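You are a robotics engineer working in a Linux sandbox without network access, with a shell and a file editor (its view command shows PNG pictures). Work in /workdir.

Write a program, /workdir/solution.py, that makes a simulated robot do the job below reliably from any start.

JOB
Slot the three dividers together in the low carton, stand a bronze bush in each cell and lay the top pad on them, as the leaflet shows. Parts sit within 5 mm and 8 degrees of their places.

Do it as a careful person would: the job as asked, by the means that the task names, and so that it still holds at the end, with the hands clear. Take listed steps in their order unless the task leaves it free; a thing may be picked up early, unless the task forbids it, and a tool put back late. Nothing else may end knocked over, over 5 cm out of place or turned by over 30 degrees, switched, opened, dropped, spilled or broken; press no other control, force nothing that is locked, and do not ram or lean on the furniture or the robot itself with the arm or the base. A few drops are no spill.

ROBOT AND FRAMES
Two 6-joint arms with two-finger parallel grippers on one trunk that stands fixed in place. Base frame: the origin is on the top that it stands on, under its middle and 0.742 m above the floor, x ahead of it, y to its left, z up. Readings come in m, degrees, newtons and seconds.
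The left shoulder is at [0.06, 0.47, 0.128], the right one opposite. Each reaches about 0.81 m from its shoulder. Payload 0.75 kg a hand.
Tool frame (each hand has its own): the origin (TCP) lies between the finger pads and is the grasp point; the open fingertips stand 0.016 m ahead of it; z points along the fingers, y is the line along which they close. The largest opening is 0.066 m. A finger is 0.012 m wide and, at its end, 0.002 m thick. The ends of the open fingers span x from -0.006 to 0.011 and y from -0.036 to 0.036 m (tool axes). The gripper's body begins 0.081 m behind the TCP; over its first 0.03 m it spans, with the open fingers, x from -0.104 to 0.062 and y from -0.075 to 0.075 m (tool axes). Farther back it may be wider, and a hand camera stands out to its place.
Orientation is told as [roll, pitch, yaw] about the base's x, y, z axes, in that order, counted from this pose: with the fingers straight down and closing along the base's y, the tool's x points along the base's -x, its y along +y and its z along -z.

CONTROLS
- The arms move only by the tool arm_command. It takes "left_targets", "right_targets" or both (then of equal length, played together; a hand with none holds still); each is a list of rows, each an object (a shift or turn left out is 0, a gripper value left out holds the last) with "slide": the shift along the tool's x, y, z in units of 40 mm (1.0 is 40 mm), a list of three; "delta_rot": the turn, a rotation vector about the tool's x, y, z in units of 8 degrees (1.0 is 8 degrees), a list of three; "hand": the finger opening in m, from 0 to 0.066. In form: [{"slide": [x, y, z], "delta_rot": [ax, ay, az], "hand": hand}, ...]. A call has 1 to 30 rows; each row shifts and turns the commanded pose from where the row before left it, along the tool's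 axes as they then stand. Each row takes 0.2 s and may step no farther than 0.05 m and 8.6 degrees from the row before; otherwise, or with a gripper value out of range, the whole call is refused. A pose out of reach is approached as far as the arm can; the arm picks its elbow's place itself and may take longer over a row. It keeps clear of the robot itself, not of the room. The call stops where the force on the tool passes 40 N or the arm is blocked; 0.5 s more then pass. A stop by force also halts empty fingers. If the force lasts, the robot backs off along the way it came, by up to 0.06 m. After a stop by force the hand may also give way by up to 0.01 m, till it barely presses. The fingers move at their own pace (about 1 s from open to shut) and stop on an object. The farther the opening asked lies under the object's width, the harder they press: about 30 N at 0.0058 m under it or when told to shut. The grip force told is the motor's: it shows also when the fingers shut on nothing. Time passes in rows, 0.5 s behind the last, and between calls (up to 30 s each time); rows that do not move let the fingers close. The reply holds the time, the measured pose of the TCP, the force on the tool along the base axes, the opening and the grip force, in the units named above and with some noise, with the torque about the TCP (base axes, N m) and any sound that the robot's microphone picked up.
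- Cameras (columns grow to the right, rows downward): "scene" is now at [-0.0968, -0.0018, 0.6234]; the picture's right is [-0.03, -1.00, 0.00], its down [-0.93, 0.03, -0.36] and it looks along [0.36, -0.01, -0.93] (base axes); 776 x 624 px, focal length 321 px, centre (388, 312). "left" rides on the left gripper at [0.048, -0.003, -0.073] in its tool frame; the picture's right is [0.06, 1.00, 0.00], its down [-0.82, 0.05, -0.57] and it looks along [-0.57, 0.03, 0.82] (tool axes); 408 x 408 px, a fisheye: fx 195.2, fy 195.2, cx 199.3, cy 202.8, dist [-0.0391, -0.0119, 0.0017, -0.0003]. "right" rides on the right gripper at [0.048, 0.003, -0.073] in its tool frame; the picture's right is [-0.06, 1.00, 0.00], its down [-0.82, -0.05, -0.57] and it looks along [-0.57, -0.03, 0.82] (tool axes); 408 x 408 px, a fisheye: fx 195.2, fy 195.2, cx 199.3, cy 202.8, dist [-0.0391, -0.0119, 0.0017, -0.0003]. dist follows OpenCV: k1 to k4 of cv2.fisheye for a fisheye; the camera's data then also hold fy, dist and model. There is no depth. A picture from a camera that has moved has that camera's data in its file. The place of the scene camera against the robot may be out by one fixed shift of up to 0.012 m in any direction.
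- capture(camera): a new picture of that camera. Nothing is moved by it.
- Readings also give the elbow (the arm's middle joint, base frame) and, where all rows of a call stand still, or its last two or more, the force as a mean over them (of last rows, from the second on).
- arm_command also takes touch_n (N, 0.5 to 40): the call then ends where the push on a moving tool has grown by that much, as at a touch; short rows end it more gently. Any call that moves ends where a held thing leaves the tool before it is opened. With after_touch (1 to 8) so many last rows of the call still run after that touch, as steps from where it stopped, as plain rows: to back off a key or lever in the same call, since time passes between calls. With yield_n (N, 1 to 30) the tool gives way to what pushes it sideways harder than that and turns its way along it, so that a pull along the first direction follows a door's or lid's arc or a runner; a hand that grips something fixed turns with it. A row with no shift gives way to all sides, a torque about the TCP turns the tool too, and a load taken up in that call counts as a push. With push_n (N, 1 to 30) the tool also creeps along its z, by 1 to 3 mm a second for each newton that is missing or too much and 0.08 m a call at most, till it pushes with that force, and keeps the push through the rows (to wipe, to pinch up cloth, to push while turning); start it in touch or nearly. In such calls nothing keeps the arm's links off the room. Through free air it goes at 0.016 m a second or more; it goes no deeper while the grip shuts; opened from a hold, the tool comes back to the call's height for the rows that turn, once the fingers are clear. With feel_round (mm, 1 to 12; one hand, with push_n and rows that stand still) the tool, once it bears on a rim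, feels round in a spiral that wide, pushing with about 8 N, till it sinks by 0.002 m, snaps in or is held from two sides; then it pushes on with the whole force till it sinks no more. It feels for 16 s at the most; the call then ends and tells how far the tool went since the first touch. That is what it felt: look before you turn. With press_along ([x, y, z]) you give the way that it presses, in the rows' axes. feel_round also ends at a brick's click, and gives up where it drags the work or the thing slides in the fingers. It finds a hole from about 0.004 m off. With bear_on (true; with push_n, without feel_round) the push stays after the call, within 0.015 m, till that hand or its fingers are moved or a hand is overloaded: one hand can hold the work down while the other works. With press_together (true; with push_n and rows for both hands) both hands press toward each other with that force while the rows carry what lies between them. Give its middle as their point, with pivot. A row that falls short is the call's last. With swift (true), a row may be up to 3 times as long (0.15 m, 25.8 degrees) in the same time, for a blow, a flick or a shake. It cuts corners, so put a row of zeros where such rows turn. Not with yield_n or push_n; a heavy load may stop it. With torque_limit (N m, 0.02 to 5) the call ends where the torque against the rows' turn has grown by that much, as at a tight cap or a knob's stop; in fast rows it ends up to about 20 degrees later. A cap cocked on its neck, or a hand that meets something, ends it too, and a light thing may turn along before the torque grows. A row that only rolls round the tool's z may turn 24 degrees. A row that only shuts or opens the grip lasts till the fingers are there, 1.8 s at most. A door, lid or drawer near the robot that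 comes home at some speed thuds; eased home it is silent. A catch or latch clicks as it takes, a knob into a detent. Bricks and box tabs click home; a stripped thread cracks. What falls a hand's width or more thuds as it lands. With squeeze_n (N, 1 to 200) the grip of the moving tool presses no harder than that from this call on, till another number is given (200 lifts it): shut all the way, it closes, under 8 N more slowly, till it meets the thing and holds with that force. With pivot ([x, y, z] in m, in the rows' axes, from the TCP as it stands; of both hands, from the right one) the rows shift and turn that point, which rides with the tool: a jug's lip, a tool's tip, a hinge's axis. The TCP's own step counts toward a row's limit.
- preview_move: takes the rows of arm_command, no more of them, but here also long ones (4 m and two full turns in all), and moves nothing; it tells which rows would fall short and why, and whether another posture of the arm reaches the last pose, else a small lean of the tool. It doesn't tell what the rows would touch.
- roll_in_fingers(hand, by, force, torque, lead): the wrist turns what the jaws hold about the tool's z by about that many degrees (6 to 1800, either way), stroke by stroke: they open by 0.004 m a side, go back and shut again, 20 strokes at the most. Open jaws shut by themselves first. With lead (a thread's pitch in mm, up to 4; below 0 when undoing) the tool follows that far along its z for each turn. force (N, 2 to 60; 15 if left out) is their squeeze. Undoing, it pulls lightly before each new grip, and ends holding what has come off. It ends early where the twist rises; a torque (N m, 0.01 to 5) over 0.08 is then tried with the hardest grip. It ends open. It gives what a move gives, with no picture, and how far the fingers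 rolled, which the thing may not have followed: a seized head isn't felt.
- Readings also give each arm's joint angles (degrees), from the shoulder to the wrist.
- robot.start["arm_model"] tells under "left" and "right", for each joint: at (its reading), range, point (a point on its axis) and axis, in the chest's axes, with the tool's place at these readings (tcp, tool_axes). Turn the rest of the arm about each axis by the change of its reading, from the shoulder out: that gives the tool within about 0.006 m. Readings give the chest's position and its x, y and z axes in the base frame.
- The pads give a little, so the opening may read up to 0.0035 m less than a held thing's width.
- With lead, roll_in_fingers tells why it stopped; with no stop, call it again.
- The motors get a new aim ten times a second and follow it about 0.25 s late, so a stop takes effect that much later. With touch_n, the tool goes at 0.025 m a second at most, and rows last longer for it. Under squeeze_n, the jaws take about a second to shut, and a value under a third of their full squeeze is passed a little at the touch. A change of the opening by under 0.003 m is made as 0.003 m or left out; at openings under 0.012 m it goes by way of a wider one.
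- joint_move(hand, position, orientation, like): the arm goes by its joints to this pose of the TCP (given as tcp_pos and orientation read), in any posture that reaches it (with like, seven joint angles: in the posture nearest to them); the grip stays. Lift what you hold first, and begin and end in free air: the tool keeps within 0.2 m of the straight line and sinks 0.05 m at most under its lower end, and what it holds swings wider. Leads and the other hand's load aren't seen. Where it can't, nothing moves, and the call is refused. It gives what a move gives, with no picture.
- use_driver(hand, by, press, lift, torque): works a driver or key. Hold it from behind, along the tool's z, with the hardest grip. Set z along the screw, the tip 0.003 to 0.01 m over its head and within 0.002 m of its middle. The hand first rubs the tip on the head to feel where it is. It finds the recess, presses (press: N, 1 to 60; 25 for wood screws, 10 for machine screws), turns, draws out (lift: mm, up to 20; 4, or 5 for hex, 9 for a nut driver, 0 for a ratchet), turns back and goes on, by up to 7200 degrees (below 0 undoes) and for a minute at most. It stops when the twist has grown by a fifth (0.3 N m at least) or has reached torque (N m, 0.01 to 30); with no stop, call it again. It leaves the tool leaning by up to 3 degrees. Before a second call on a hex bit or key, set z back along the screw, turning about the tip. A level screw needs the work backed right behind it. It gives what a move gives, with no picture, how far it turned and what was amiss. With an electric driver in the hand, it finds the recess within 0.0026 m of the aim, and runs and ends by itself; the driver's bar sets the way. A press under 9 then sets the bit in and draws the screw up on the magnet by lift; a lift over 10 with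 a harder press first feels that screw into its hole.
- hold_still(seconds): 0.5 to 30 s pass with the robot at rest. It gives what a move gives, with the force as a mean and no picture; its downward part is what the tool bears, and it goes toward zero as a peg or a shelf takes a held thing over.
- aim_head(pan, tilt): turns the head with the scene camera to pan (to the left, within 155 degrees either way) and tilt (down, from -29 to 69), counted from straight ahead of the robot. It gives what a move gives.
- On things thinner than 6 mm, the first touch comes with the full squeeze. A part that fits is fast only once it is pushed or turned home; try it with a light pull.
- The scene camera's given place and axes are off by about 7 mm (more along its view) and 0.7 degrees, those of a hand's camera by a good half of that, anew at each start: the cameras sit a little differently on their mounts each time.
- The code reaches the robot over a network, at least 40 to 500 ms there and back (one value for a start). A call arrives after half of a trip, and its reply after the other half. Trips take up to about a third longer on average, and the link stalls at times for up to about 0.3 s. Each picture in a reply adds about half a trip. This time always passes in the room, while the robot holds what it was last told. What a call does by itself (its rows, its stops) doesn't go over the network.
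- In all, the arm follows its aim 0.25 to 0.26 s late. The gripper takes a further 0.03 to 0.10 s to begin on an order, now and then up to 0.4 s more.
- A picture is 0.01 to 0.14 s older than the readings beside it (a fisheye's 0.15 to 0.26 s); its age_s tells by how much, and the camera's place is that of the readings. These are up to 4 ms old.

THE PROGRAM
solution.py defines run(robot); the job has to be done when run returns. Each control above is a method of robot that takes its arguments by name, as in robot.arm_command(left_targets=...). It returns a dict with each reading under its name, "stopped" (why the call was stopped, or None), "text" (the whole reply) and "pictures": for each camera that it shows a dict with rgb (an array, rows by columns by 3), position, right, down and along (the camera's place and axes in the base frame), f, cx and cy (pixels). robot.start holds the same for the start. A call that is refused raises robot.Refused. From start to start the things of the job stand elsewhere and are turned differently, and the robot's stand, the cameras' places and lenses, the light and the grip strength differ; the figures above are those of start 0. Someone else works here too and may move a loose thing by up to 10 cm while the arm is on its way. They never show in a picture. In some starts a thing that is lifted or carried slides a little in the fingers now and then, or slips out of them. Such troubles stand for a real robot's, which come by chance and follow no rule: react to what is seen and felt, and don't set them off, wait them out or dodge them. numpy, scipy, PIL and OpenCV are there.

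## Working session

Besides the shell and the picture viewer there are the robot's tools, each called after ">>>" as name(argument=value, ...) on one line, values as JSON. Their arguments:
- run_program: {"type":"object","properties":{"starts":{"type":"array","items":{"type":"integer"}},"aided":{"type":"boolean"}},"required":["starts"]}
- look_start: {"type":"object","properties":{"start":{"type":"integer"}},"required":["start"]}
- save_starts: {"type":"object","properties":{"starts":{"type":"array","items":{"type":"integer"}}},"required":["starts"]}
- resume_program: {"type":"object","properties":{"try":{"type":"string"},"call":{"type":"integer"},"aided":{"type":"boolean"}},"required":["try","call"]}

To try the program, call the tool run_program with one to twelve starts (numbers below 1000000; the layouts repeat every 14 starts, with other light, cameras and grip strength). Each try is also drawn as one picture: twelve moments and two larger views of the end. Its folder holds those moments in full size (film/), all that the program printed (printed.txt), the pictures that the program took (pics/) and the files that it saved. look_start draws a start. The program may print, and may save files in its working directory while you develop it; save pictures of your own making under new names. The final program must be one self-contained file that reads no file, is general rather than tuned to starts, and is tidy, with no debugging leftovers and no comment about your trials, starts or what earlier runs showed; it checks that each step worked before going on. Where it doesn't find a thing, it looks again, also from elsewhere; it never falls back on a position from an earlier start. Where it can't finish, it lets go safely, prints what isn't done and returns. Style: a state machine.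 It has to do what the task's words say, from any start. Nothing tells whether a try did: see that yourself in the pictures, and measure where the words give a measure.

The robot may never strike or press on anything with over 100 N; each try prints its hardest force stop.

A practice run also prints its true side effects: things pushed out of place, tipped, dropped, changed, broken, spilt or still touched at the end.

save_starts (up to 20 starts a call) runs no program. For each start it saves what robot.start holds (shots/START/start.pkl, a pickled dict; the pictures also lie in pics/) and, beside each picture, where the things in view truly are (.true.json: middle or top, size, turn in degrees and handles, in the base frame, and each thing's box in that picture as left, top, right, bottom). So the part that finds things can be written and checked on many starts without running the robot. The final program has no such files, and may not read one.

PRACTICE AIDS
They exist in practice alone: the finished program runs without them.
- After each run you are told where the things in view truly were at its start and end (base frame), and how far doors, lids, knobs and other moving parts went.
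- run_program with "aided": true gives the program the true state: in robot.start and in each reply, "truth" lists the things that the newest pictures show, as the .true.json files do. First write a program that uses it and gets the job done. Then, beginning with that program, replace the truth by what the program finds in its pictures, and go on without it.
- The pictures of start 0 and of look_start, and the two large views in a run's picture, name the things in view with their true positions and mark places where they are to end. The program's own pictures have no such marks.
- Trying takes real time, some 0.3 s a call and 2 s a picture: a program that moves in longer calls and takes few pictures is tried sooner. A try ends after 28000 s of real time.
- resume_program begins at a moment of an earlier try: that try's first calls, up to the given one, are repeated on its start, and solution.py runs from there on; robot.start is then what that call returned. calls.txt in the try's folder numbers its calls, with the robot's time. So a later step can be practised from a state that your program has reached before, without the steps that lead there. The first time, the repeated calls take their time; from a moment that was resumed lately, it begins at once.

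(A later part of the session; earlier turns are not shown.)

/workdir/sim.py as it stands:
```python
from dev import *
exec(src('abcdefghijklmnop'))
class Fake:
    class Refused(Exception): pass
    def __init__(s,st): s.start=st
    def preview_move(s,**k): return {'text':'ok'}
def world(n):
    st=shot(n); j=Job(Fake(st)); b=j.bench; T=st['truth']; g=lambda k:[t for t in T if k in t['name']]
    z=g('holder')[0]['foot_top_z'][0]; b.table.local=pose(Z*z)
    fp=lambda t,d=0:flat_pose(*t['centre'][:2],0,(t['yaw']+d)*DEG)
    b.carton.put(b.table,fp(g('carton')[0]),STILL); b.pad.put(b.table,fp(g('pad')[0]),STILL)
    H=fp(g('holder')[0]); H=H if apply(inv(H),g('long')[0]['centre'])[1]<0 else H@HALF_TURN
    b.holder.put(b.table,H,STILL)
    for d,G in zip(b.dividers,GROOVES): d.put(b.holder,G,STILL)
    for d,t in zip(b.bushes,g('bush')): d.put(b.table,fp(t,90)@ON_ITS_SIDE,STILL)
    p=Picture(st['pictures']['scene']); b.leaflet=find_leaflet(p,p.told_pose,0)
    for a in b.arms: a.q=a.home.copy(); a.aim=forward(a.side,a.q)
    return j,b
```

```bash
cd /workdir && cat src/z_dev.py src/x_inject.py mk.sh sm.sh; cat src/f_clear.py
```

```text
# ---- development wrapper: records every call ----
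import pickle as _pickle, traceback as _tb, time as _time, os as _os
import builtins as _bi
_OUT = []
def print(*a): _OUT.append(' '.join(map(str, a)))
_LOG = []; _U = np.r_[[MM]*3,[DEG]*3]; _S = {'pic':0,'truth':[],'t':0}
_KNOWN=('t:','left_','right_','chest','head pan','left joints','right joints','taken')
class _Rec:
    def __init__(s, robot):
        s._r = robot; s.start = robot.start; s.Refused = robot.Refused
    def __getattr__(s, name):
        f = getattr(s._r, name)
        def call(**kw):
            try:
                r = f(**kw)
            except s.Refused as e:
                _LOG.append((name, kw, {'refused': str(e)})); print('REFUSED', name, e); raise
            k = dict(r); k['pictures'] = {c: {a: (None if a == 'rgb' else b) for a, b in p.items()} for c, p in r['pictures'].items()}
            _LOG.append((name, kw, k)); _S['t']=r.get('t',_S['t'])
            if name=='capture': _S['pic']+=1; _S['truth']=r.get('truth',[]); _S.update({'carton':t for t in _S['truth'] if 'carton' in t['name']})
            else:
                x=[l for l in r['text'].split('\n') if l and not l.startswith(_KNOWN)]
                if x and (name!='preview_move' or 'would fall short' in r['text']): print('   NOTE',len(_LOG),name,' / '.join(x)[:400])
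            return r
        return call
def _wrap(cls,name,after=None,before=None):
    f=getattr(cls,name)
    def g(self,*a,**k):
        b=before(self,*a,**k) if before else None
        r=f(self,*a,**k)
        if after: after(self,r,b,*a,**k)
        return r
    g.__name__=name; setattr(cls,name,g)
_FITS=[]
_NAMES={id(v):k for k,v in list(globals().items()) if isinstance(v,(Blocks,Tube))}
def _desc(sh): return [(_NAMES[id(s)],T) for s,T in sh.parts] if isinstance(sh,Group) else [(_NAMES[id(sh)],np.eye(4))]
_fs=fit_shape
def fit_shape(sight,shape,guess,spread):
    f=_fs(sight,shape,guess,spread); d=offset(guess,f.pose); picture=sight.picture; cam=inv(sight.to_camera); others=[(s,cam@T) for s,T in sight.bodies]
    _S['fit']=dict(pic=_S['pic'],call=len(_LOG),usable=cv2.imencode('.png',picture.usable)[1],shape=_desc(shape),guess=guess,spread=spread,others=[(_NAMES[id(s)],T) for s,T in others],camera=cam,pose=f.pose,support=f.support,count=f.count,d=d,chi=d@np.linalg.solve(spread,d))
    return f
def _meas(self,ok,b,view,thing,*a,**k):
    f=_S['fit']; f['ok']=ok; f['cam']=getattr(view.camera.parent,'side','scene'); f['name']=thing.name; f['on']=getattr(thing.parent,'name',None) or getattr(thing.parent,'side','table'); _FITS.append(f)
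    print(f"   f{len(_FITS)-1} {f['cam']} {thing.name}@{f['on']} {'ok' if ok else 'NO'} s{f['support']:.2f} n{f['count']:.0f} chi{f['chi']:.0f}",' '.join(f'{v:.1f}' for v in f['d']/_U))
_wrap(Bench,'measure',_meas)
def _true(*a,**k):
    c=_S.get('carton')
    if c:
        C=flat_pose(*c['centre'][:2],c['foot_top_z'][0],c['yaw']*DEG)
        o=[f"{t['name'][:5]}({' '.join(f'{v:.0f}' for v in apply(inv(C),t['centre'])/MM)} y{wrap(t['yaw']-c['yaw'],90)*('bush' not in t['name']):.0f} t{t['tilt']})" for t in _S['truth'] if 'carton' not in t['name'] and (abs(apply(inv(C),t['centre'])[:2])<(.06,.04)).all()]
        print('   TRUE',*o)
def _bel(j,*a,**k):
    print('   BELIEF',*[f"{t.name[:5]}({' '.join(f'{v:.1f}' for v in t.local[:3,3]/MM)} y{wrap(heading(t.local[:3,0])/DEG,90)*(t.shape is not BUSH):.0f} t{math.acos(min(1,abs(t.local[2,2])))/DEG:.0f})" for t in j.bench.borne_by(j.bench.carton)]); _true()
_wrap(Job,'check',_bel)
def _tr(self,r,b,view):
    l=[t.name for t in self.things if t not in self.located()]
    if l: print('   LOST',l)
_wrap(Bench,'take_stock',_tr)
_MOV=[]
_wrap(Arm,'_learn',before=lambda s,goal,sense:_MOV.append(dict(side=s.side,goal=goal,q=s.q,q0=_S['q0'],sense=sense,trim=s.trim.copy(),aim=s.aim,w=s.width,state=_S.get('state'),call=len(_LOG))))
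_wrap(Arm,'follow',before=lambda s,p:_S.update(q0=s.q))
_wrap(Arm,'miss',lambda s,r,b,*a:_S.setdefault('miss',[]).append(r))
def _low(f):
    def lower(s,a,b,*r):
        _S['miss']=[]
        try: f(s,a,b,*r)
        finally: print(f'   lower {a/MM:.0f}..{b/MM:.0f}',' | '.join(' '.join(f'{v:.1f}' for v in m/MM) for m in _S['miss']))
    return lower
Job.lower=_low(Job.lower)
_lc=locate_camera_on_hand
def locate_camera_on_hand(m,shots):
    r=_lc(m,shots); print('   mount',offset(m,r[0])/_U,round(r[1],2)); return r
_wrap(Arm,'settle',lambda s,r,b,T,point=(0,0,0),*a,**k: print('   settle',len(_LOG)-b,r,(s.miss(T,point)/MM).round(1),round(norm(offset(s.pose,T)[3:])/DEG,1)),lambda *a,**k:len(_LOG))
_wrap(Arm,'shut',lambda s,r,b,w,**k: print('   grip',s.width,_LOG[-1][2][s.side+'_grip_force']))
for _n in ('set_up','gauge','give_up','survey','choose','pick','carry','enter','insert','release','check','recover','lay_aside','press','finish','hand_over','hunt'):
    if hasattr(Job,_n): _wrap(Job,_n,before=lambda s,_n=_n: _S.update(state=_n) or print(f"[{_S['t']:.0f}s c{len(_LOG)}] {_n}",*((s.arm.side,s.thing.name,(s.thing.pose[:3,3]/MM).round(),(s.arm.q/DEG).round(),s.arm.width) if _n in('pick','carry','enter') else ())))
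def _loc(s,r,b,shape,former):
    f,m=r; print(f'   locate {_NAMES[id(shape)]} views {len(s.sights)} s{f.support:.2f} n{f.count:.0f} merit {m:.0f}',(apply(f.pose,middle(shape))/MM).round(),'tilt',round(math.acos(np.clip(f.pose[2,2],-1,1))/DEG))
_wrap(Clues,'locate',_loc)
_wrap(Bench,'hunt',before=lambda s,spot:print('   spot',(spot/MM).round(),[t.name for t in s.lost()]))
def _hd(j):
    h=j.hold; T=inv(h.met); print('   hold','usual' if h in USUAL_HOLDS[j.thing.shape] else 'MAKESHIFT',(apply(T,h.pinch)/MM).round(),'points',T[:3,2].round(1),'closes',T[:3,1].round(1),'opening',h.opening,'from',getattr(j.thing.parent,'name',None) or getattr(j.thing.parent,'side','table'))
_wrap(Job,'pick',before=_hd)
_run = run
def run(robot):
    np.set_printoptions(precision=1, suppress=True, linewidth=200)
    try:
        _run(_Rec(robot))
    except Exception:
        print('CRASH',_tb.format_exc())
    finally:
        print('cpu',round(_time.process_time())); open('dev.txt','w').write('\n'.join(_OUT)+'\n')
        _x=[l[:110] for l in _OUT if l.startswith(('Setback','CRASH','Done','Not done','cpu','   DROPPED'))]; _bi.print('\n'.join(_x if len(_x)<9 else _x[:5]+[f'...{len(_x)}']+_x[-3:]))
        _pickle.dump((robot.start, _LOG), open('log.pkl', 'wb')); _pickle.dump(_FITS,open('fits.pkl','wb')); _pickle.dump(_MOV,open('mov.pkl','wb'))


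# dev only: opens the fingers at a random row of a carry, to exercise the recovery
_INJ = {'left': None, 'plan': lambda job: None, 'rng': None}
_send0 = Arm._send
def _send(self, rows, **k_):
    job = _INJ.get('job')
    if _INJ['left'] is not None and job.bench.borne_by(self) and 'hand' not in rows[0]:
        k = _INJ['left']
        if k < len(rows):
            _INJ['left'] = None
            whole = rows; rows = [dict(r) for r in rows[:k + 3]]; rows[k]['hand'] = float(min(0.066, self.width + 0.012))
            print('   INJECT drop of', job.thing.name)
            _send0(self, rows + [row(np.zeros(6))] * 3); self.shut(200)
            self.aim_known = False
            for r in whole[:k + 2:-1]: self.aim = self.aim @ inv(nudge(np.eye(4), np.r_[np.multiply(r['slide'], .04), np.multiply(r['delta_rot'], 8 * DEG)]))
            raise Hindered('injected slip')
        _INJ['left'] -= len(rows)
    _send0(self, rows, **k_)
Arm._send = _send
_pick0 = Job.pick
def _pick(self):
    if _INJ['rng'] is None:
        _INJ['rng'] = np.random.default_rng(int(np.asarray(self.bench.robot.start['pictures']['scene']['f']) * 1000))
    _INJ['job'] = self; _INJ['left'] = _INJ['plan'](self)
    return _pick0(self)
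Job.pick = _pick
def _when():
    r = _INJ['rng']
    return int(r.integers(8, 32) if r.random() < 0.9 else r.integers(32, 50))
#!/bin/sh
cd /workdir; cat src/[a-w]_*.py $2 > solution.py; [ "$1" = final ] || cat src/z_dev.py >> solution.py; python3 -c "import solution"; wc -l solution.py
#!/bin/sh
# summary of runs
for d in runs/$1*; do echo "== $d $(grep -c '\] check' $d/dev.txt) checks; $(tail -1 $d/dev.txt)"; grep -n -E 'Setback| NO s|CRASH|Error|REFUSED|LOST|False|NOTE [0-9]+ (arm|joint)|chi(1[5-9]|[2-9][0-9]) |cannot|Not done|Done' $d/dev.txt | cut -c1-${3:-170} | head -${2:-14}; done

# --------------------------------------------------------------------------
# Clearance between an arm (as balls) and its surroundings (as boxes)
# --------------------------------------------------------------------------


def balls(start, end, count):
    """Balls (x, y, z, radius) along a line that is given in millimetres."""
    return np.linspace(start, end, count) * MM


FINGER_BALLS = np.vstack([balls((7.5, 1, 15, 1.7), (12, 8, -10, 6), 6), balls((1, 1, 15, 1.7), (-5, 8, -10, 6), 6),
                          balls((9, 13, -22, 9), (8, 20, -68, 16), 4), balls((-6, 13, -22, 9), (-14, 20, -68, 16), 4)])
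HAND_BALLS = np.vstack([balls((14, -58, -97, 18), (14, 58, -97, 18), 7), balls((-14, -58, -97, 18), (-14, 58, -97, 18), 7),
                        balls((49, 0, -75, 16), (35, 0, -98, 15), 3), balls((-42, 0, -115, 24), (-82, 0, -112, 30), 3),
                        balls((0, 0, -130, 36), (0, 0, -200, 36), 4)])
ROBOT_BOXES = ([(block(100, 42, -20, 70), flat_pose(0, 0, 0, k * math.pi / 4)) for k in range(4)]
               + [(block(60, 66, 0, 620), pose(0.05 * Z, rot(-Y * lean * DEG))) for lean in (20, 32)]
               + [(block(140, 96, -20, 75, x=-115), pose(SHOULDER[side] * (1, 1, 0))) for side in SIDES])
ARM_BASES = np.array([(*SHOULDER[side][:2], 0.035, 0.103) for side in SIDES])
RAISED = np.array([0, -21, 107, 0, 94, 0]) * DEG
DRAWN_IN = np.array([0, -50, 125, 0, 85, 0]) * DEG
REARED = np.array([0, -10, 75, 0, 94, 0]) * DEG
JOINT_PACE = np.array([4, 4, 5, 6, 6, 7]) * DEG


def carried(T, spheres):
    return np.c_[apply(T, spheres[:, :3]), spheres[:, 3]]


def finger_balls(width):
    return np.vstack([np.c_[finger(FINGER_BALLS[:, :3], width, sign), FINGER_BALLS[:, 3]] for sign in (-1, 1)])


def hand_balls(width, margin=0):
    return np.r_[finger_balls(width), HAND_BALLS + (0, 0, 0, margin)]


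def link_balls(side, q):
    """Eight balls along the upper arm and eight along the forearm."""
    shoulder, elbow, wrist = chain(side, q)[1][1:4]
    return np.r_[np.linspace(np.r_[shoulder, 0.055], np.r_[elbow, 0.04], 8),
                 np.linspace(np.r_[elbow, 0.05], np.r_[wrist, 0.028], 8)]


def box_gaps(spheres, corners, poses):
    """The gap between each ball and the nearest of the boxes."""
    local = (spheres[None, :, :3] - poses[:, None, :3, 3]) @ poses[:, :3, :3]
    beyond = np.maximum(corners[:, None, 0] - local, local - corners[:, None, 1])
    distance = np.linalg.norm(np.maximum(beyond, 0), axis=-1) + np.minimum(beyond.max(-1), 0)
    return (distance - spheres[:, 3]).min(0)


def ball_gap(a, b):
    return (np.linalg.norm(a[:, None, :3] - b[:, :3], axis=-1) - a[:, None, 3] - b[:, 3]).min()


class Room:
    """What one arm has to keep clear of: boxes [(corners, pose)], the other arm, and itself."""

    def __init__(self, arm, boxes, other_arm, load):
        self.arm, self.other_arm, self.load = arm, other_arm, load
        self.corners, self.poses = (np.array(column) for column in zip(*boxes))

    def space(self, spheres):
        return box_gaps(spheres, self.corners, self.poses).min()

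    def gap(self, q, width, loaded=False):
        """The least gap at these joint angles; all but the fingers count as larger than they are."""
        T, links = self.arm.pose_at(q), link_balls(self.arm.side, q)
        body, fingers = carried(T, HAND_BALLS), carried(T, finger_balls(width))
        moving = np.r_[fingers, np.r_[body, links[3:]] + (0, 0, 0, 5 * MM)]
        if loaded:
            moving = np.r_[moving, carried(T, self.load)]
        return min(self.space(moving), ball_gap(moving, self.other_arm) - 0.02,
                   ball_gap(np.r_[fingers, body], ARM_BASES), ball_gap(np.r_[fingers, body[:-4]], links[:-1]))

    def routes(self, start, goal, width):
        """Free ways from start to goal, as lists of joint angles, the least arched first."""
        least = min(15 * MM, self.gap(start, width, True) - 3 * MM, self.gap(goal, width, True) - 3 * MM)
        arches = ((0.1, 3), (0.25, 3), (0.5, 3), (0.5, 8), (0.8, 4), (1, 12))
        for (arch, steepness), toward in [((0, 1), RAISED), *itertools.product(arches, (RAISED, DRAWN_IN, REARED))]:
            t = np.linspace(0, 1, 200)[:, None]
            line = start + t * (goal - start)
            line += arch * np.minimum(1, steepness * np.minimum(t, 1 - t)) * (toward - line) * (0, 1, 1, 0, 1, 0)
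            way = np.r_[0, np.cumsum(np.abs(np.diff(line, axis=0) / JOINT_PACE).max(1))]
            stops = np.interp(eased(math.ceil(1.4 * way[-1]) + 1) * way[-1], way, np.arange(len(way)))
            path = list(line[np.rint(stops).astype(int)])
            if all(self.gap(q, width, True) >= least for q in path):
                yield path


def eased(count):
    """Fractions of a way that start and end gently."""
    return (1 - np.cos(np.arange(1, count + 1) * math.pi / count)) / 2
```

```bash
cd /workdir && sed -i '/GROOVES/d' sim.py && time python3 t31.py 2>&1 | tail -70
```

```text
0 short 4 1.7 right usual 0.1s
1 short 8 1.6 right usual 0.1s
3 long  12 6.5 left [38 0 41] p[ 0.4 -0.3 -0.9] c[ 0.1 1. -0.3] o17 0.8s
4 long  11 1.5 right usual 0.1s
5 long  199 4.4 left [-38 0 41] p[ 0. 0. -1.] c[0. 1. 0.] o20 2.3s
7 NONE short divider
8 short 4 1.8 right usual 0.1s
9 NONE short divider
10 long  10 1.5 left usual 0.1s
11 short 4 1.7 right usual 0.1s
12 short 2 1.6 right usual 0.0s
13 bush 48 1.8 left usual 2.4s
19 short 8 2.1 right usual 0.1s
20 long  11 1.5 right usual 0.1s
21 short 11 21.1 right [27 0 24] p[ 0. 1. -0.] c[0. 0. 1.] o60 -> 122 2.1 [-18 0 42] p[ 0. 0. -1.] c[0. 1. 0.] o20 meet 1.8 1.2s
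22 short 35 21.2 right [27 0 24] p[ 0. 1. -0.] c[0. 0. 1.] o60 -> 122 2.1 [-18 0 42] p[ 0. 0. -1.] c[0. 1. 0.] o20 meet 1.8 1.3s
23 long  7 1.6 left usual 0.1s
24 short 3 21.2 left [28 0 10] p[-0.8 -0.6 -0. ] c[-0.6 0.8 -0. ] o24 -> 34 1.4 [-18 0 42] p[ 0. 0. -1.] c[0. 1. 0.] o20 meet 1.9 1.1s
25 short 60 20.8 right [27 0 24] p[ 0. -1. -0.] c[ 0. 0. -1.] o60 -> 122 2.0 [-18 0 42] p[ 0. 0. -1.] c[0. 1. 0.] o20 meet 2.1 1.5s
26 long  10 1.5 right usual 0.1s
27 short 32 21.0 right [27 0 24] p[ 0. -1. -0.] c[ 0. 0. -1.] o60 -> 122 2.0 [-18 0 42] p[ 0. 0. -1.] c[0. 1. 0.] o20 meet 2.1 1.2s
28 short 184 4.7 right [18 0 41] p[ 0.8 0. -0.6] c[0. 1. 0.] o20 2.1s
29 NONE short divider
31 short 196 17.6 right [-29 0 10] p[ 1. 0. -0.] c[0. 1. 0.] o20 -> 32 1.6 [-18 0 42] p[ 0. 0. -1.] c[0. 1. 0.] o20 meet 1.8 2.7s
32 short 16 23.9 right [13 0 24] p[ 0. -1. -0.] c[ 0. 0. -1.] o60 -> 137 5.0 [18 0 42] p[ 0. 0. -1.] c[0. 1. 0.] o20 meet 2.0 1.2s
33 long  8 1.4 right usual 0.1s
34 short 4 1.7 right usual 0.0s
35 short 4 1.6 right usual 0.1s
36 long  9 1.6 right usual 0.1s
37 short 4 1.6 right usual 0.0s
38 short 4 2.1 right usual 0.1s
39 short 4 1.5 right usual 0.0s
40 short 4 1.5 right usual 0.0s
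41 long  8 1.4 right usual 0.1s
42 short 4 1.5 right usual 0.0s
43 short 19 21.1 right [27 0 24] p[ 0. -1. -0.] c[ 0. 0. -1.] o60 -> 122 2.1 [-18 0 42] p[ 0. 0. -1.] c[0. 1. 0.] o20 meet 2.1 1.2s
44 long  6 1.3 right usual 0.1s
45 NONE short divider
46 short 2 7.3 right [18 0 41] p[ 0.3 -0.6 -0.7] c[ 0.2 0.8 -0.5] o24 0.6s
47 long  15 24.9 left [ 0 0 37] p[-0. 1. -0.] c[1. 0. 0.] o36 -> 208 2.5 [ 0 0 41] p[ 0. 0. -1.] c[0. 1. 0.] o22 meet 2.0 1.3s
48 short 6 21.1 left [27 0 24] p[ 0. 1. -0.] c[0. 0. 1.] o60 -> 122 2.1 [-18 0 42] p[ 0. 0. -1.] c[0. 1. 0.] o20 meet 2.1 1.1s
49 short 7 21.2 left [27 0 24] p[ 0. 1. -0.] c[0. 0. 1.] o60 -> 122 2.1 [-18 0 42] p[ 0. 0. -1.] c[0. 1. 0.] o20 meet 2.1 1.1s
50 bush 82 1.7 right usual 3.0s
51 bush 112 1.6 left usual 2.7s
52 bush 120 1.6 left usual 1.6s
53 bush 160 1.5 right usual 3.5s
54 bush 101 1.6 right usual 2.7s
55 bush 152 1.6 left usual 2.5s
56 top p 7 2.0 left usual 0.1s
real	0m57.696s
user	0m57.720s
sys	0m0.164s
```

```bash
cd /workdir && ./mk.sh
```

```text
2282 solution.py
```

>>> run_program(starts=[110,124,125,126,127,128], aided=true)

```text
start 110: the program ran to its end; ended at 851 s after 562 calls; force stops 0; side effects: none; picture: runs/013_start110/film.png
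truly, at the start (base frame, m): long divider middle [0.159, -0.26, 0.03], turned 111.0 degrees; short divider middle [0.122, -0.275, 0.03], turned 111.0 degrees; short divider middle [0.085, -0.289, 0.03], turned 111.0 degrees; bronze bush middle [0.209, -0.128, 0.009], turned 96.0 degrees; bronze bush middle [0.138, 0.363, 0.009], turned 153.0 degrees; bronze bush middle [0.186, 0.129, 0.009], turned -82.0 degrees; bronze bush middle [0.231, -0.059, 0.009], turned 28.0 degrees; bronze bush middle [0.24, 0.046, 0.009], turned 81.0 degrees; bronze bush middle [0.253, 0.126, 0.009], turned -4.0 degrees; top pad middle [0.018, 0.167, 0.007], turned -133.0 degrees; low carton middle [0.116, -0.047, 0.026], turned 92.0 degrees; divider holder middle [0.122, -0.275, 0.006], turned 111.0 degrees
truly, at the end (base frame, m): top pad middle [0.118, -0.048, 0.063], turned -88.0 degrees; divider holder middle [0.121, -0.275, 0.006], turned 111.0 degrees
Done: the dividers, the bushes and the top pad are in the carton.
cpu 80

start 124: the program ran to its end; ended at 927 s after 1690 calls; force stops 0; side effects: none; picture: runs/013_start124/film.png
truly, at the start (base frame, m): long divider middle [0.159, -0.26, 0.033], turned 111.0 degrees; short divider middle [0.122, -0.275, 0.033], turned 111.0 degrees; short divider middle [0.085, -0.289, 0.033], turned 111.0 degrees; bronze bush middle [0.209, -0.128, 0.012], turned 96.0 degrees; bronze bush middle [0.138, 0.363, 0.012], turned 153.0 degrees; bronze bush middle [0.186, 0.129, 0.012], turned -82.0 degrees; bronze bush middle [0.231, -0.059, 0.012], turned 28.0 degrees; bronze bush middle [0.24, 0.046, 0.012], turned 81.0 degrees; bronze bush middle [0.253, 0.126, 0.012], turned -4.0 degrees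; top pad middle [0.018, 0.167, 0.01], turned -133.0 degrees; divider holder middle [0.122, -0.275, 0.009], turned 111.0 degrees; low carton middle [0.116, -0.047, 0.029], turned 92.0 degrees
truly, at the end (base frame, m): long divider middle [0.116, -0.046, 0.027], turned 92.0 degrees; short divider middle [0.116, -0.066, 0.027], turned -178.0 degrees; short divider middle [0.115, -0.027, 0.027], turned 2.0 degrees; bronze bush middle [0.134, -0.007, 0.028], turned -30.0 degrees; bronze bush middle [0.138, 0.363, 0.012], turned 153.0 degrees; bronze bush middle [0.136, -0.045, 0.028], turned 46.0 degrees; bronze bush middle [0.098, -0.087, 0.028], turned -130.0 degrees; bronze bush middle [0.097, -0.049, 0.028], turned 43.0 degrees; bronze bush middle [0.137, -0.085, 0.028], turned -15.0 degrees; top pad middle [0.018, 0.167, 0.01], turned -133.0 degrees; divider holder middle [0.123, -0.275, 0.009], turned 111.0 degrees
Setback: the bush cannot be taken as it lies.
Setback: the bush cannot be taken as it lies.
Setback: the bush cannot be taken as it lies.
Setback: the bush cannot be taken as it lies.
Setback: the bush cannot be taken as it lies.
...16
Setback: the bush cannot be taken as it lies.
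Not done, still to be packed: bush, top pad.
cpu 201

start 125: the program ran to its end; ended at 1082 s after 654 calls; force stops 0; side effects: none; picture: runs/013_start125/film.png
truly, at the start (base frame, m): long divider middle [0.164, -0.182, 0.035], turned 113.0 degrees; short divider middle [0.127, -0.197, 0.035], turned 113.0 degrees; short divider middle [0.09, -0.213, 0.035], turned 113.0 degrees; bronze bush middle [0.134, 0.312, 0.014], turned -127.0 degrees; bronze bush middle [0.021, 0.301, 0.014], turned 158.0 degrees; bronze bush middle [0.226, 0.391, 0.014], turned 41.0 degrees; bronze bush middle [0.231, 0.101, 0.014], turned 12.0 degrees; bronze bush middle [0.254, 0.014, 0.014], turned 59.0 degrees; bronze bush middle [0.209, 0.29, 0.014], turned 50.0 degrees; top pad middle [0.058, 0.142, 0.012], turned 170.0 degrees; low carton middle [0.121, -0.028, 0.031], turned 84.0 degrees; divider holder middle [0.127, -0.197, 0.011], turned 113.0 degrees
truly, at the end (base frame, m): top pad middle [0.122, -0.027, 0.068], turned -96.0 degrees; divider holder middle [0.127, -0.197, 0.011], turned 112.0 degrees
Setback: the top pad is not seen in the fingers.
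Setback: the top pad is not seen in the fingers.
Setback: the top pad is not seen in the fingers.
Setback: the top pad is not seen in the fingers.
Setback: the top pad is not seen in the fingers.
Setback: the top pad is not seen in the fingers.
Done: the dividers, the bushes and the top pad are in the carton.
cpu 99

start 126: the program ran to its end; ended at 979 s after 602 calls; force stops 0; side effects: none; picture: runs/013_start126/film.png
truly, at the start (base frame, m): long divider middle [0.148, -0.224, 0.033], turned 124.0 degrees; short divider middle [0.115, -0.247, 0.033], turned 124.0 degrees; short divider middle [0.082, -0.269, 0.033], turned 124.0 degrees; bronze bush middle [0.238, -0.059, 0.012], turned -15.0 degrees; bronze bush middle [0.156, 0.248, 0.012], turned -73.0 degrees; bronze bush middle [0.152, 0.324, 0.012], turned -128.0 degrees; bronze bush middle [0.229, 0.189, 0.012], turned 153.0 degrees; bronze bush middle [0.251, 0.073, 0.012], turned -118.0 degrees; bronze bush middle [0.024, 0.336, 0.012], turned -105.0 degrees; top pad middle [0.025, 0.128, 0.01], turned -129.0 degrees; low carton middle [0.132, -0.037, 0.029], turned 92.0 degrees; divider holder middle [0.115, -0.247, 0.009], turned 124.0 degrees
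truly, at the end (base frame, m): bronze bush middle [0.149, 0.004, 0.028], turned 5.0 degrees; top pad middle [0.132, -0.037, 0.066], turned 93.0 degrees; divider holder middle [0.115, -0.247, 0.009], turned 124.0 degrees
Done: the dividers, the bushes and the top pad are in the carton.
cpu 89

start 127: the program ran to its end; ended at 815 s after 578 calls; force stops 0; side effects: none; picture: runs/013_start127/film.png
truly, at the start (base frame, m): long divider middle [0.228, -0.104, 0.031], turned 100.0 degrees; short divider middle [0.188, -0.111, 0.031], turned 100.0 degrees; short divider middle [0.149, -0.117, 0.031], turned 100.0 degrees; bronze bush middle [0.301, -0.096, 0.01], turned 38.0 degrees; bronze bush middle [0.339, 0.18, 0.01], turned 105.0 degrees; bronze bush middle [0.012, 0.305, 0.01], turned -54.0 degrees; bronze bush middle [0.317, 0.024, 0.01], turned -33.0 degrees; bronze bush middle [0.254, 0.337, 0.01], turned -82.0 degrees; bronze bush middle [0.079, 0.199, 0.01], turned -160.0 degrees; top pad middle [0.218, 0.2, 0.008], turned 23.0 degrees; divider holder middle [0.188, -0.111, 0.007], turned 100.0 degrees; low carton middle [0.187, 0.061, 0.027], turned 92.0 degrees
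truly, at the end (base frame, m): bronze bush middle [0.206, 0.101, 0.026], turned 44.0 degrees; top pad middle [0.186, 0.059, 0.064], turned -88.0 degrees; divider holder middle [0.187, -0.111, 0.007], turned 99.0 degrees; low carton middle [0.186, 0.06, 0.027], turned 92.0 degrees
Setback: the bush did not go home.
Setback: the bush is not seen in the fingers.
Done: the dividers, the bushes and the top pad are in the carton.
cpu 86

start 128: the program ran to its end; ended at 778 s after 550 calls; force stops 0; side effects: none; picture: runs/013_start128/film.png
truly, at the start (base frame, m): long divider middle [0.207, -0.189, 0.029], turned 88.0 degrees; short divider middle [0.167, -0.187, 0.029], turned 88.0 degrees; short divider middle [0.127, -0.186, 0.029], turned 88.0 degrees; bronze bush middle [0.219, 0.093, 0.008], turned -60.0 degrees; bronze bush middle [0.134, 0.276, 0.008], turned -60.0 degrees; bronze bush middle [0.294, 0.229, 0.008], turned 47.0 degrees; bronze bush middle [0.259, -0.083, 0.008], turned 49.0 degrees; bronze bush middle [0.146, 0.185, 0.008], turned -140.0 degrees; bronze bush middle [0.211, 0.267, 0.008], turned 99.0 degrees; top pad middle [-0.102, 0.31, 0.006], turned 126.0 degrees; low carton middle [0.115, 0.07, 0.025], turned 84.0 degrees; divider holder middle [0.167, -0.187, 0.005], turned 88.0 degrees
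truly, at the end (base frame, m): top pad middle [0.117, 0.071, 0.062], turned 84.0 degrees; divider holder middle [0.167, -0.187, 0.005], turned 88.0 degrees
Done: the dividers, the bushes and the top pad are in the carton.
cpu 75
```

```bash
cd /workdir && ./sm.sh 013; python3 hd.py 7 9 29 45
```

```text
== runs/013_start110 10 checks; cpu 80
385:   f196 left bush@left NO s0.45 n83 chi22 1.1 0.2 1.5 -0.0 12.7 -0.1
452:Done: the dividers, the bushes and the top pad are in the carton.
== runs/013_start124 8 checks; cpu 201
304:   f170 right bush@right NO s0.54 n66 chi7 0.2 -0.0 -0.7 0.0 -3.8 -0.0
305:   f171 right bush@right NO s0.52 n62 chi1 0.4 -0.0 -0.7 0.1 -4.3 0.0
441:Setback: the bush cannot be taken as it lies.
532:Setback: the bush cannot be taken as it lies.
623:Setback: the bush cannot be taken as it lies.
714:Setback: the bush cannot be taken as it lies.
805:Setback: the bush cannot be taken as it lies.
896:Setback: the bush cannot be taken as it lies.
987:Setback: the bush cannot be taken as it lies.
1078:Setback: the bush cannot be taken as it lies.
1169:Setback: the bush cannot be taken as it lies.
1260:Setback: the bush cannot be taken as it lies.
1351:Setback: the bush cannot be taken as it lies.
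1442:Setback: the bush cannot be taken as it lies.
== runs/013_start125 10 checks; cpu 99
400:   f215 right top pad@left NO s0.51 n78 chi0 -0.2 -0.0 -0.9 -0.0 0.9 -0.1
401:   f216 right top pad@left NO s0.52 n78 chi1 -1.6 -0.0 -2.9 -0.2 2.2 0.1
402:   f217 right top pad@left NO s0.52 n78 chi0 -0.3 -0.2 -1.0 -0.0 1.0 -0.2
403:Setback: the top pad is not seen in the fingers.
409:   f220 right top pad@left NO s0.53 n79 chi1 -0.3 0.1 -0.9 -0.0 0.9 -0.1
410:   f221 right top pad@left NO s0.54 n79 chi0 -0.5 -0.0 -1.1 -0.1 1.0 -0.1
411:   f222 right top pad@left NO s0.54 n79 chi0 -0.4 -0.0 -1.1 -0.1 1.0 -0.3
412:Setback: the top pad is not seen in the fingers.
418:   f225 right top pad@left NO s0.54 n79 chi1 -0.3 0.2 -0.8 -0.1 0.8 -0.1
419:   f226 right top pad@left NO s0.54 n79 chi0 -0.3 0.1 -0.9 -0.1 0.8 -0.2
420:   f227 right top pad@left NO s0.54 n79 chi1 -0.3 0.1 -0.9 -0.1 1.0 -0.4
421:Setback: the top pad is not seen in the fingers.
440:   f234 right top pad@left NO s0.53 n78 chi0 -0.3 -0.1 -0.4 -0.1 1.1 -0.1
441:   f235 right top pad@left NO s0.53 n78 chi0 -0.3 -0.1 -0.4 -0.1 1.1 -0.1
== runs/013_start126 10 checks; cpu 89
401:   LOST ['bush']
479:Done: the dividers, the bushes and the top pad are in the carton.
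== runs/013_start127 10 checks; cpu 86
196:   f119 left bush@left NO s0.51 n77 chi0 0.0 0.1 -0.1 -0.0 -0.0 -0.0
197:   f120 left bush@left NO s0.52 n77 chi0 -0.0 0.1 -0.1 0.0 -0.0 -0.0
199:Setback: the bush did not go home.
217:   f130 left bush@left NO s0.51 n78 chi0 0.1 0.0 0.1 0.0 -0.2 -0.0
218:   f131 left bush@left NO s0.51 n78 chi0 0.1 0.1 0.2 0.0 -0.2 -0.0
219:   f132 left bush@left NO s0.53 n80 chi0 0.2 -0.0 0.6 0.1 -0.2 0.0
220:Setback: the bush is not seen in the fingers.
238:   f141 left bush@left NO s0.53 n75 chi1 0.2 0.1 0.2 0.0 -0.2 -0.0
278:   f160 right carton@table ok s0.90 n160 chi24 -0.5 2.7 -0.4 0.3 -0.0 0.3
462:   f250 right top pad@carton NO s0.63 n46 chi1 -0.7 -0.9 0.4 0.1 -0.0 -0.6
470:Done: the dividers, the bushes and the top pad are in the carton.
== runs/013_start128 10 checks; cpu 75
156:   f98 right carton@table ok s0.74 n158 chi16 1.3 0.8 0.1 0.1 0.2 -0.3
177:   f110 left bush@table ok s0.68 n117 chi15 1.4 -0.3 -0.7 0.2 -0.1 0.1
227:   f133 right carton@table ok s0.83 n96 chi37 0.3 1.6 -0.1 -0.5 -0.1 0.1
357:   f195 left bush@table ok s0.74 n124 chi22 1.7 0.1 0.5 -0.0 0.3 0.1
401:   f216 left carton@table NO s0.00 n0 chi2 -1.0 -0.0 -0.0 0.0 0.1 -0.1
427:Done: the dividers, the bushes and the top pad are in the carton.
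```

View /workdir/v/m.png

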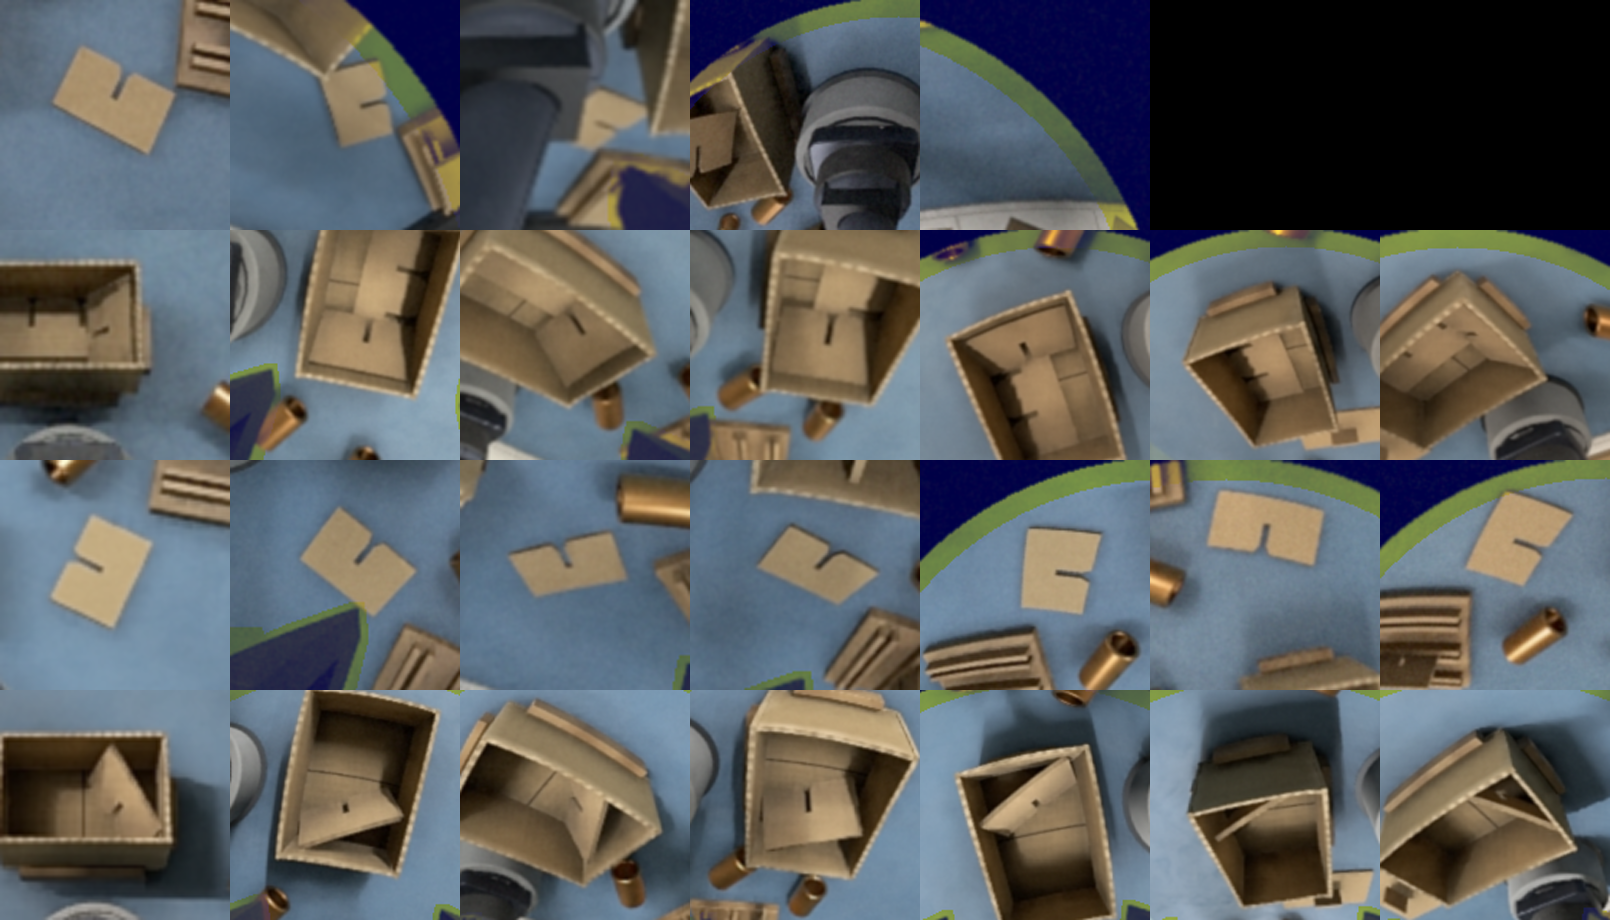

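```bash
cd /workdir && sed -n 345,441p runs/013_start124/dev.txt | cut -c1-260 | awk 'NR<14 || NR%8==0'; echo; sed -n 176,250p runs/013_start127/dev.txt | cut -c1-200
```

```text
   f190 right carton@table ok s0.71 n108 chi0 -0.3 0.1 0.0 0.0 0.0 0.0
   f191 right bush@carton ok s0.86 n46 chi1 0.1 1.2 -0.5 -0.0 -0.3 0.0
   f192 right long divider@carton ok s0.88 n34 chi0 0.2 -0.0 -0.0 -0.0 -0.0 0.5
   f193 right short divider@carton ok s0.99 n15 chi0 -0.0 0.1 0.0 0.0 0.0 -0.3
   f194 right short divider@carton ok s0.91 n31 chi0 -0.1 -0.2 0.1 0.0 -0.1 -0.1
   BELIEF long (1.1 -0.7 6.7 y0 t0) short(-18.4 -0.6 6.5 y-0 t0) short(20.3 0.0 6.5 y0 t1) bush(-38.5 -20.5 30.8 y-0 t0) bush(1.3 -21.5 30.8 y0 t0) bush(39.5 -20.4 30.7 y-0 t0) bush(-0.6 18.4 30.7 y0 t0) bush(-40.5 18.9 30.8 y0 t0)
   TRUE long (1 -1 30 y0 t0) short(-19 -0 30 y0 t0) short(20 -1 30 y0 t0) bronz(39 -20 31 y-0 t0) bronz(1 -21 31 y0 t180) bronz(-39 18 31 y-0 t0) bronz(-1 18 31 y0 t180) bronz(-39 -21 31 y-0 t0)
[640s c443] survey
[645s c446] choose
   NOTE 447 preview_move left hand would fall short: row 17, 18 (row 17: the arm would meet the robot's body; short by 0.049 m and 2.0 degrees; no clear posture reaches the last pose from here; it does with the tool turned by [-6.0, 11.0, 8.0] degrees about th
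   NOTE 448 preview_move left hand would fall short: row 17, 18 (row 17: the arm would meet the robot's body; short by 0.053 m and 1.0 degrees; no clear posture reaches the last pose from here; it does with the tool turned by [-6.0, 11.0, 8.0] degrees about th
   NOTE 449 preview_move left hand would fall short: row 16, 17, 18 (row 16: the arm would meet the robot's body; short by 0.004 m and 1.0 degrees; no clear posture reaches the last pose from here; it does with the tool turned by [-6.0, 11.0, 8.0] degrees abou
   NOTE 450 preview_move left hand would fall short: row 17, 18 (row 17: the arm would meet the robot's body; short by 0.049 m and 2.0 degrees; no clear posture reaches the last pose from here; it does with the tool turned by [-6.0, 11.0, 8.0] degrees about th
   NOTE 453 preview_move left hand would fall short: row 17, 18 (row 17: the arm would meet the robot's body; short by 0.052 m and 3.0 degrees; no clear posture reaches the last pose from here; it does with the tool turned by [-6.0, 11.0, 9.0] degrees about th
   NOTE 461 preview_move left hand would fall short: row 16, 17, 18 (row 16: the arm would meet the robot's body; short by 0.005 m and 2.0 degrees; no clear posture reaches the last pose from here; it does with the tool turned by [-6.0, 11.0, 9.0] degrees abou
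   NOTE 469 preview_move left hand would fall short: row 16, 17 (row 16: the arm would meet the robot's body; short by 0.048 m and 0.0 degrees; no clear posture reaches the last pose from here; it does with the tool turned by [-6.0, 12.0, 6.0] degrees about th
   NOTE 477 preview_move left hand would fall short: row 15, 16, 17, 18, 19 (row 15: the arm would meet the robot's body; short by 0.007 m and 4.0 degrees; no clear posture reaches the last pose from here; it does with the tool turned by [-14.0, 23.0, 13.0] de
   NOTE 485 preview_move left hand would fall short: row 17, 18, 19, 20 (row 17: the arm would meet the robot's body; short by 0.008 m and 3.0 degrees; no clear posture reaches the last pose from here; it does with the tool turned by [-15.0, 22.0, 14.0] degree
   NOTE 493 preview_move left hand would fall short: row 16, 17, 18, 19 (row 16: the arm would meet the robot's body; short by 0.012 m and 3.0 degrees; no clear posture reaches the last pose from here; it does with the tool turned by [-13.0, 25.0, 11.0] degree
   NOTE 501 preview_move left hand would fall short: row 12, 13, 14, 15, 16, 17 (row 12: the arm would meet the robot's body; short by 0.004 m and 0.0 degrees; no clear posture reaches the last pose from here; it does with the tool turned by [5.0, 14.0, 0.0] d
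   NOTE 509 preview_move left hand would fall short: row 17, 18, 19 (row 17: the arm would meet the robot's body; short by 0.003 m and 1.0 degrees; another posture of the arm reaches the last pose)
   NOTE 517 preview_move left hand would fall short: row 13, 14, 15, 16, 17 (row 13: the arm would meet the robot's body; short by 0.003 m and 1.0 degrees; another posture of the arm reaches the last pose)
   NOTE 525 preview_move left hand would fall short: row 11, 12, 13, 14, 15 (row 11: the arm would meet the robot's body; short by 0.004 m and 1.0 degrees; another posture of the arm reaches the last pose)
   NOTE 533 preview_move left hand would fall short: row 17, 18, 19 (row 17: the arm would meet the robot's body; short by 0.005 m and 2.0 degrees; another posture of the arm reaches the last pose)

   settle 1 True [-0.9 -0.6 -0.1] 0.2
   f110 left bush@table ok s0.79 n108 chi8 1.0 0.2 -1.2 0.1 -0.2 0.1
   settle 2 True [-0.4 -0.2 -0.3] 0.1
   grip 0.0292 33.1
[373s c249] carry left bush [325.  19.  84.] [-42.  31.  82. -47.  73. 103.] 0.0292
   f111 left bush@left ok s0.66 n80 chi0 0.2 0.0 -0.2 -0.0 0.3 -0.0
[382s c253] enter left bush [214.  56. 100.] [-48.  16. 103. -54.  72. -68.] 0.0292
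   f112 left carton@table ok s0.74 n115 chi0 0.7 -0.1 -0.1 -0.0 -0.1 -0.1
   f113 left bush@left ok s0.62 n81 chi2 -0.4 -0.0 -1.6 -0.3 -2.0 -0.0
   lower 76..65 -0.0 1.2 -1.5 | 0.1 1.0 -0.0 | 0.1 0.4 -0.7
   f114 left carton@table ok s0.75 n121 chi0 0.0 -0.1 0.1 -0.0 -0.0 -0.0
   f115 left bush@left ok s0.63 n81 chi1 -0.0 0.0 -0.3 -0.2 -0.0 -0.0
   settle 1 True [ 0.5 -0.   0.1] 0.2
   lower 62..53 0.6 -0.1 0.0 | 0.9 -0.4 -0.4
[389s c261] insert
   f116 left carton@table ok s0.77 n134 chi1 0.1 -0.2 0.1 0.0 -0.0 -0.0
   f117 left bush@left ok s0.59 n81 chi0 -0.2 0.1 -0.1 -0.1 0.3 -0.0
   settle 1 True [ 0.4 -0.3 -1. ] 0.4
   lower 51..28 0.2 1.0 -1.8 | 1.3 -0.8 0.6 | 0.7 -0.0 0.1 | 0.4 1.2 -0.2 | 0.9 -0.1 -0.4 | -0.0 0.5 0.2
   f118 left carton@table ok s0.77 n166 chi2 0.2 -0.0 -0.0 0.2 -0.0 -0.2
   f119 left bush@left NO s0.51 n77 chi0 0.0 0.1 -0.1 -0.0 -0.0 -0.0
   f120 left bush@left NO s0.52 n77 chi0 -0.0 0.1 -0.1 0.0 -0.0 -0.0
   f121 left bush@left ok s0.58 n76 chi1 1.6 -0.0 3.7 0.3 1.6 0.0
Setback: the bush did not go home.
[398s c271] recover
[403s c274] carry left bush [219.  56. 120.] [-47.  16. 101. -54.  75. -70.] 0.0292
   f122 left bush@left ok s0.65 n81 chi6 -1.4 0.2 -3.4 -0.0 -1.5 -0.1
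[405s c277] enter left bush [213.  56. 103.] [-48.  16. 103. -55.  73. -68.] 0.0292
   f123 left carton@table ok s0.76 n106 chi1 0.0 -0.3 0.0 -0.0 -0.0 -0.1
   f124 left bush@left ok s0.64 n81 chi0 -0.1 -0.0 -0.6 -0.1 -0.3 -0.0
   lower 76..65 -1.5 -0.2 -0.7 | -1.0 0.1 -0.2 | -0.9 -0.1 -0.5
   f125 left carton@table ok s0.78 n119 chi1 0.1 -0.0 0.1 0.0 -0.0 -0.1
   f126 left bush@left ok s0.63 n81 chi0 0.1 -0.0 0.1 -0.2 -0.3 -0.0
   settle 2 True [ 0.3  0.5 -0.7] 0.1
   lower 62..53 -0.1 0.4 0.1 | -0.5 1.2 -0.0
[413s c286] insert
   f127 left carton@table ok s0.79 n136 chi1 -0.2 -0.1 0.2 0.0 -0.0 -0.0
   f128 left bush@left ok s0.59 n81 chi0 -0.2 0.0 -0.0 -0.0 0.5 -0.0
   settle 0 True [-0.  -0.8  1.3] 0.6
   lower 51..27 -1.3 0.3 -0.1 | 0.0 -0.2 0.9 | -0.1 0.1 0.6 | 0.5 -0.2 0.2 | -0.5 0.8 0.1 | -1.0 -0.6 -0.8
   f129 left carton@table ok s0.77 n168 chi0 0.1 0.1 0.0 0.0 -0.0 -0.1
   f130 left bush@left NO s0.51 n78 chi0 0.1 0.0 0.1 0.0 -0.2 -0.0
   f131 left bush@left NO s0.51 n78 chi0 0.1 0.1 0.2 0.0 -0.2 -0.0
   f132 left bush@left NO s0.53 n80 chi0 0.2 -0.0 0.6 0.1 -0.2 0.0
Setback: the bush is not seen in the fingers.
[421s c295] recover
[426s c298] carry left bush [217.  53. 115.] [-47.  16. 101. -54.  75. -70.] 0.0292
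   f133 left bush@left ok s0.68 n81 chi0 0.0 0.0 -0.3 0.0 -0.0 0.0
[429s c301] enter left bush [216.  56. 103.] [-48.  23.  92. -49.  85. -63.] 0.0292
   f134 left carton@table ok s0.79 n108 chi2 -0.0 -0.7 -0.1 -0.1 -0.0 -0.1
   f135 left bush@left ok s0.60 n81 chi0 0.2 -0.0 0.0 -0.0 -0.4 -0.0
   lower 76..65 0.3 1.0 -0.6 | 1.2 -0.9 0.2 | 0.5 0.1 1.3
   f136 left carton@table ok s0.84 n116 chi0 -0.1 0.1 0.1 -0.0 -0.0 -0.0
   f137 left bush@left ok s0.65 n81 chi0 0.0 -0.0 0.1 -0.1 -0.1 -0.0
   settle 1 True [ 0.9  0.  -1.1] 0.3
   lower 62..53 1.2 -0.1 0.2 | 0.7 0.7 0.2
[436s c309] insert
   f138 left carton@table ok s0.85 n127 chi0 0.0 -0.0 0.1 0.0 -0.0 -0.1
   f139 left bush@left ok s0.62 n81 chi0 -0.2 0.0 0.4 -0.1 0.5 -0.0
   settle 1 True [ 0.   0.3 -0.1] 0.4
   lower 51..26 -1.0 1.3 -1.1 | -0.3 0.5 -0.4 | 0.3 0.1 0.3 | 0.4 -0.2 0.1 | 0.4 -0.2 0.1 | -0.4 0.2 -1.0
   f140 left carton@table ok s0.80 n166 chi1 0.1 -0.2 -0.1 0.1 -0.1 -0.1
   f141 left bush@left NO s0.53 n75 chi1 0.2 0.1 0.2 0.0 -0.2 -0.0
   f142 left bush@left ok s0.60 n75 chi2 1.6 0.1 3.3 -0.0 1.4 -0.0
[444s c319] release
[451s c323] check
   f143 left carton@table ok s0.78 n134 chi2 -0.3 -0.5 -0.2 -0.1 -0.0 -0.1
   f144 left bush@carton ok s0.88 n47 chi1 0.3 -1.4 -0.3 -0.2 -0.1 -0.0
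   f145 left long divider@carton ok s0.82 n57 chi0 0.1 -0.2 0.0 0.0 0.1 -0.1
   f146 left short divider@carton ok s0.93 n30 chi0 -0.4 0.2 0.0 -0.1 -0.2 0.2
   f147 left short divider@carton ok s0.89 n35 chi0 0.1 0.1 -0.0 -0.2 -0.1 0.4
   BELIEF long (-0.3 -0.1 6.7 y-0 t0) short(18.4 0.4 6.7 y0 t0) short(-20.3 0.2 6.8 y-0 t0) bush(-1.1 -20.5 30.8 y0 t0)
   TRUE long (-0 0 30 y0 t0) short(19 0 30 y0 t0) short(-20 1 30 y0 t1) bronz(-1 -20 31 y0 t0)
[451s c324] survey
[456s c327] choose
```

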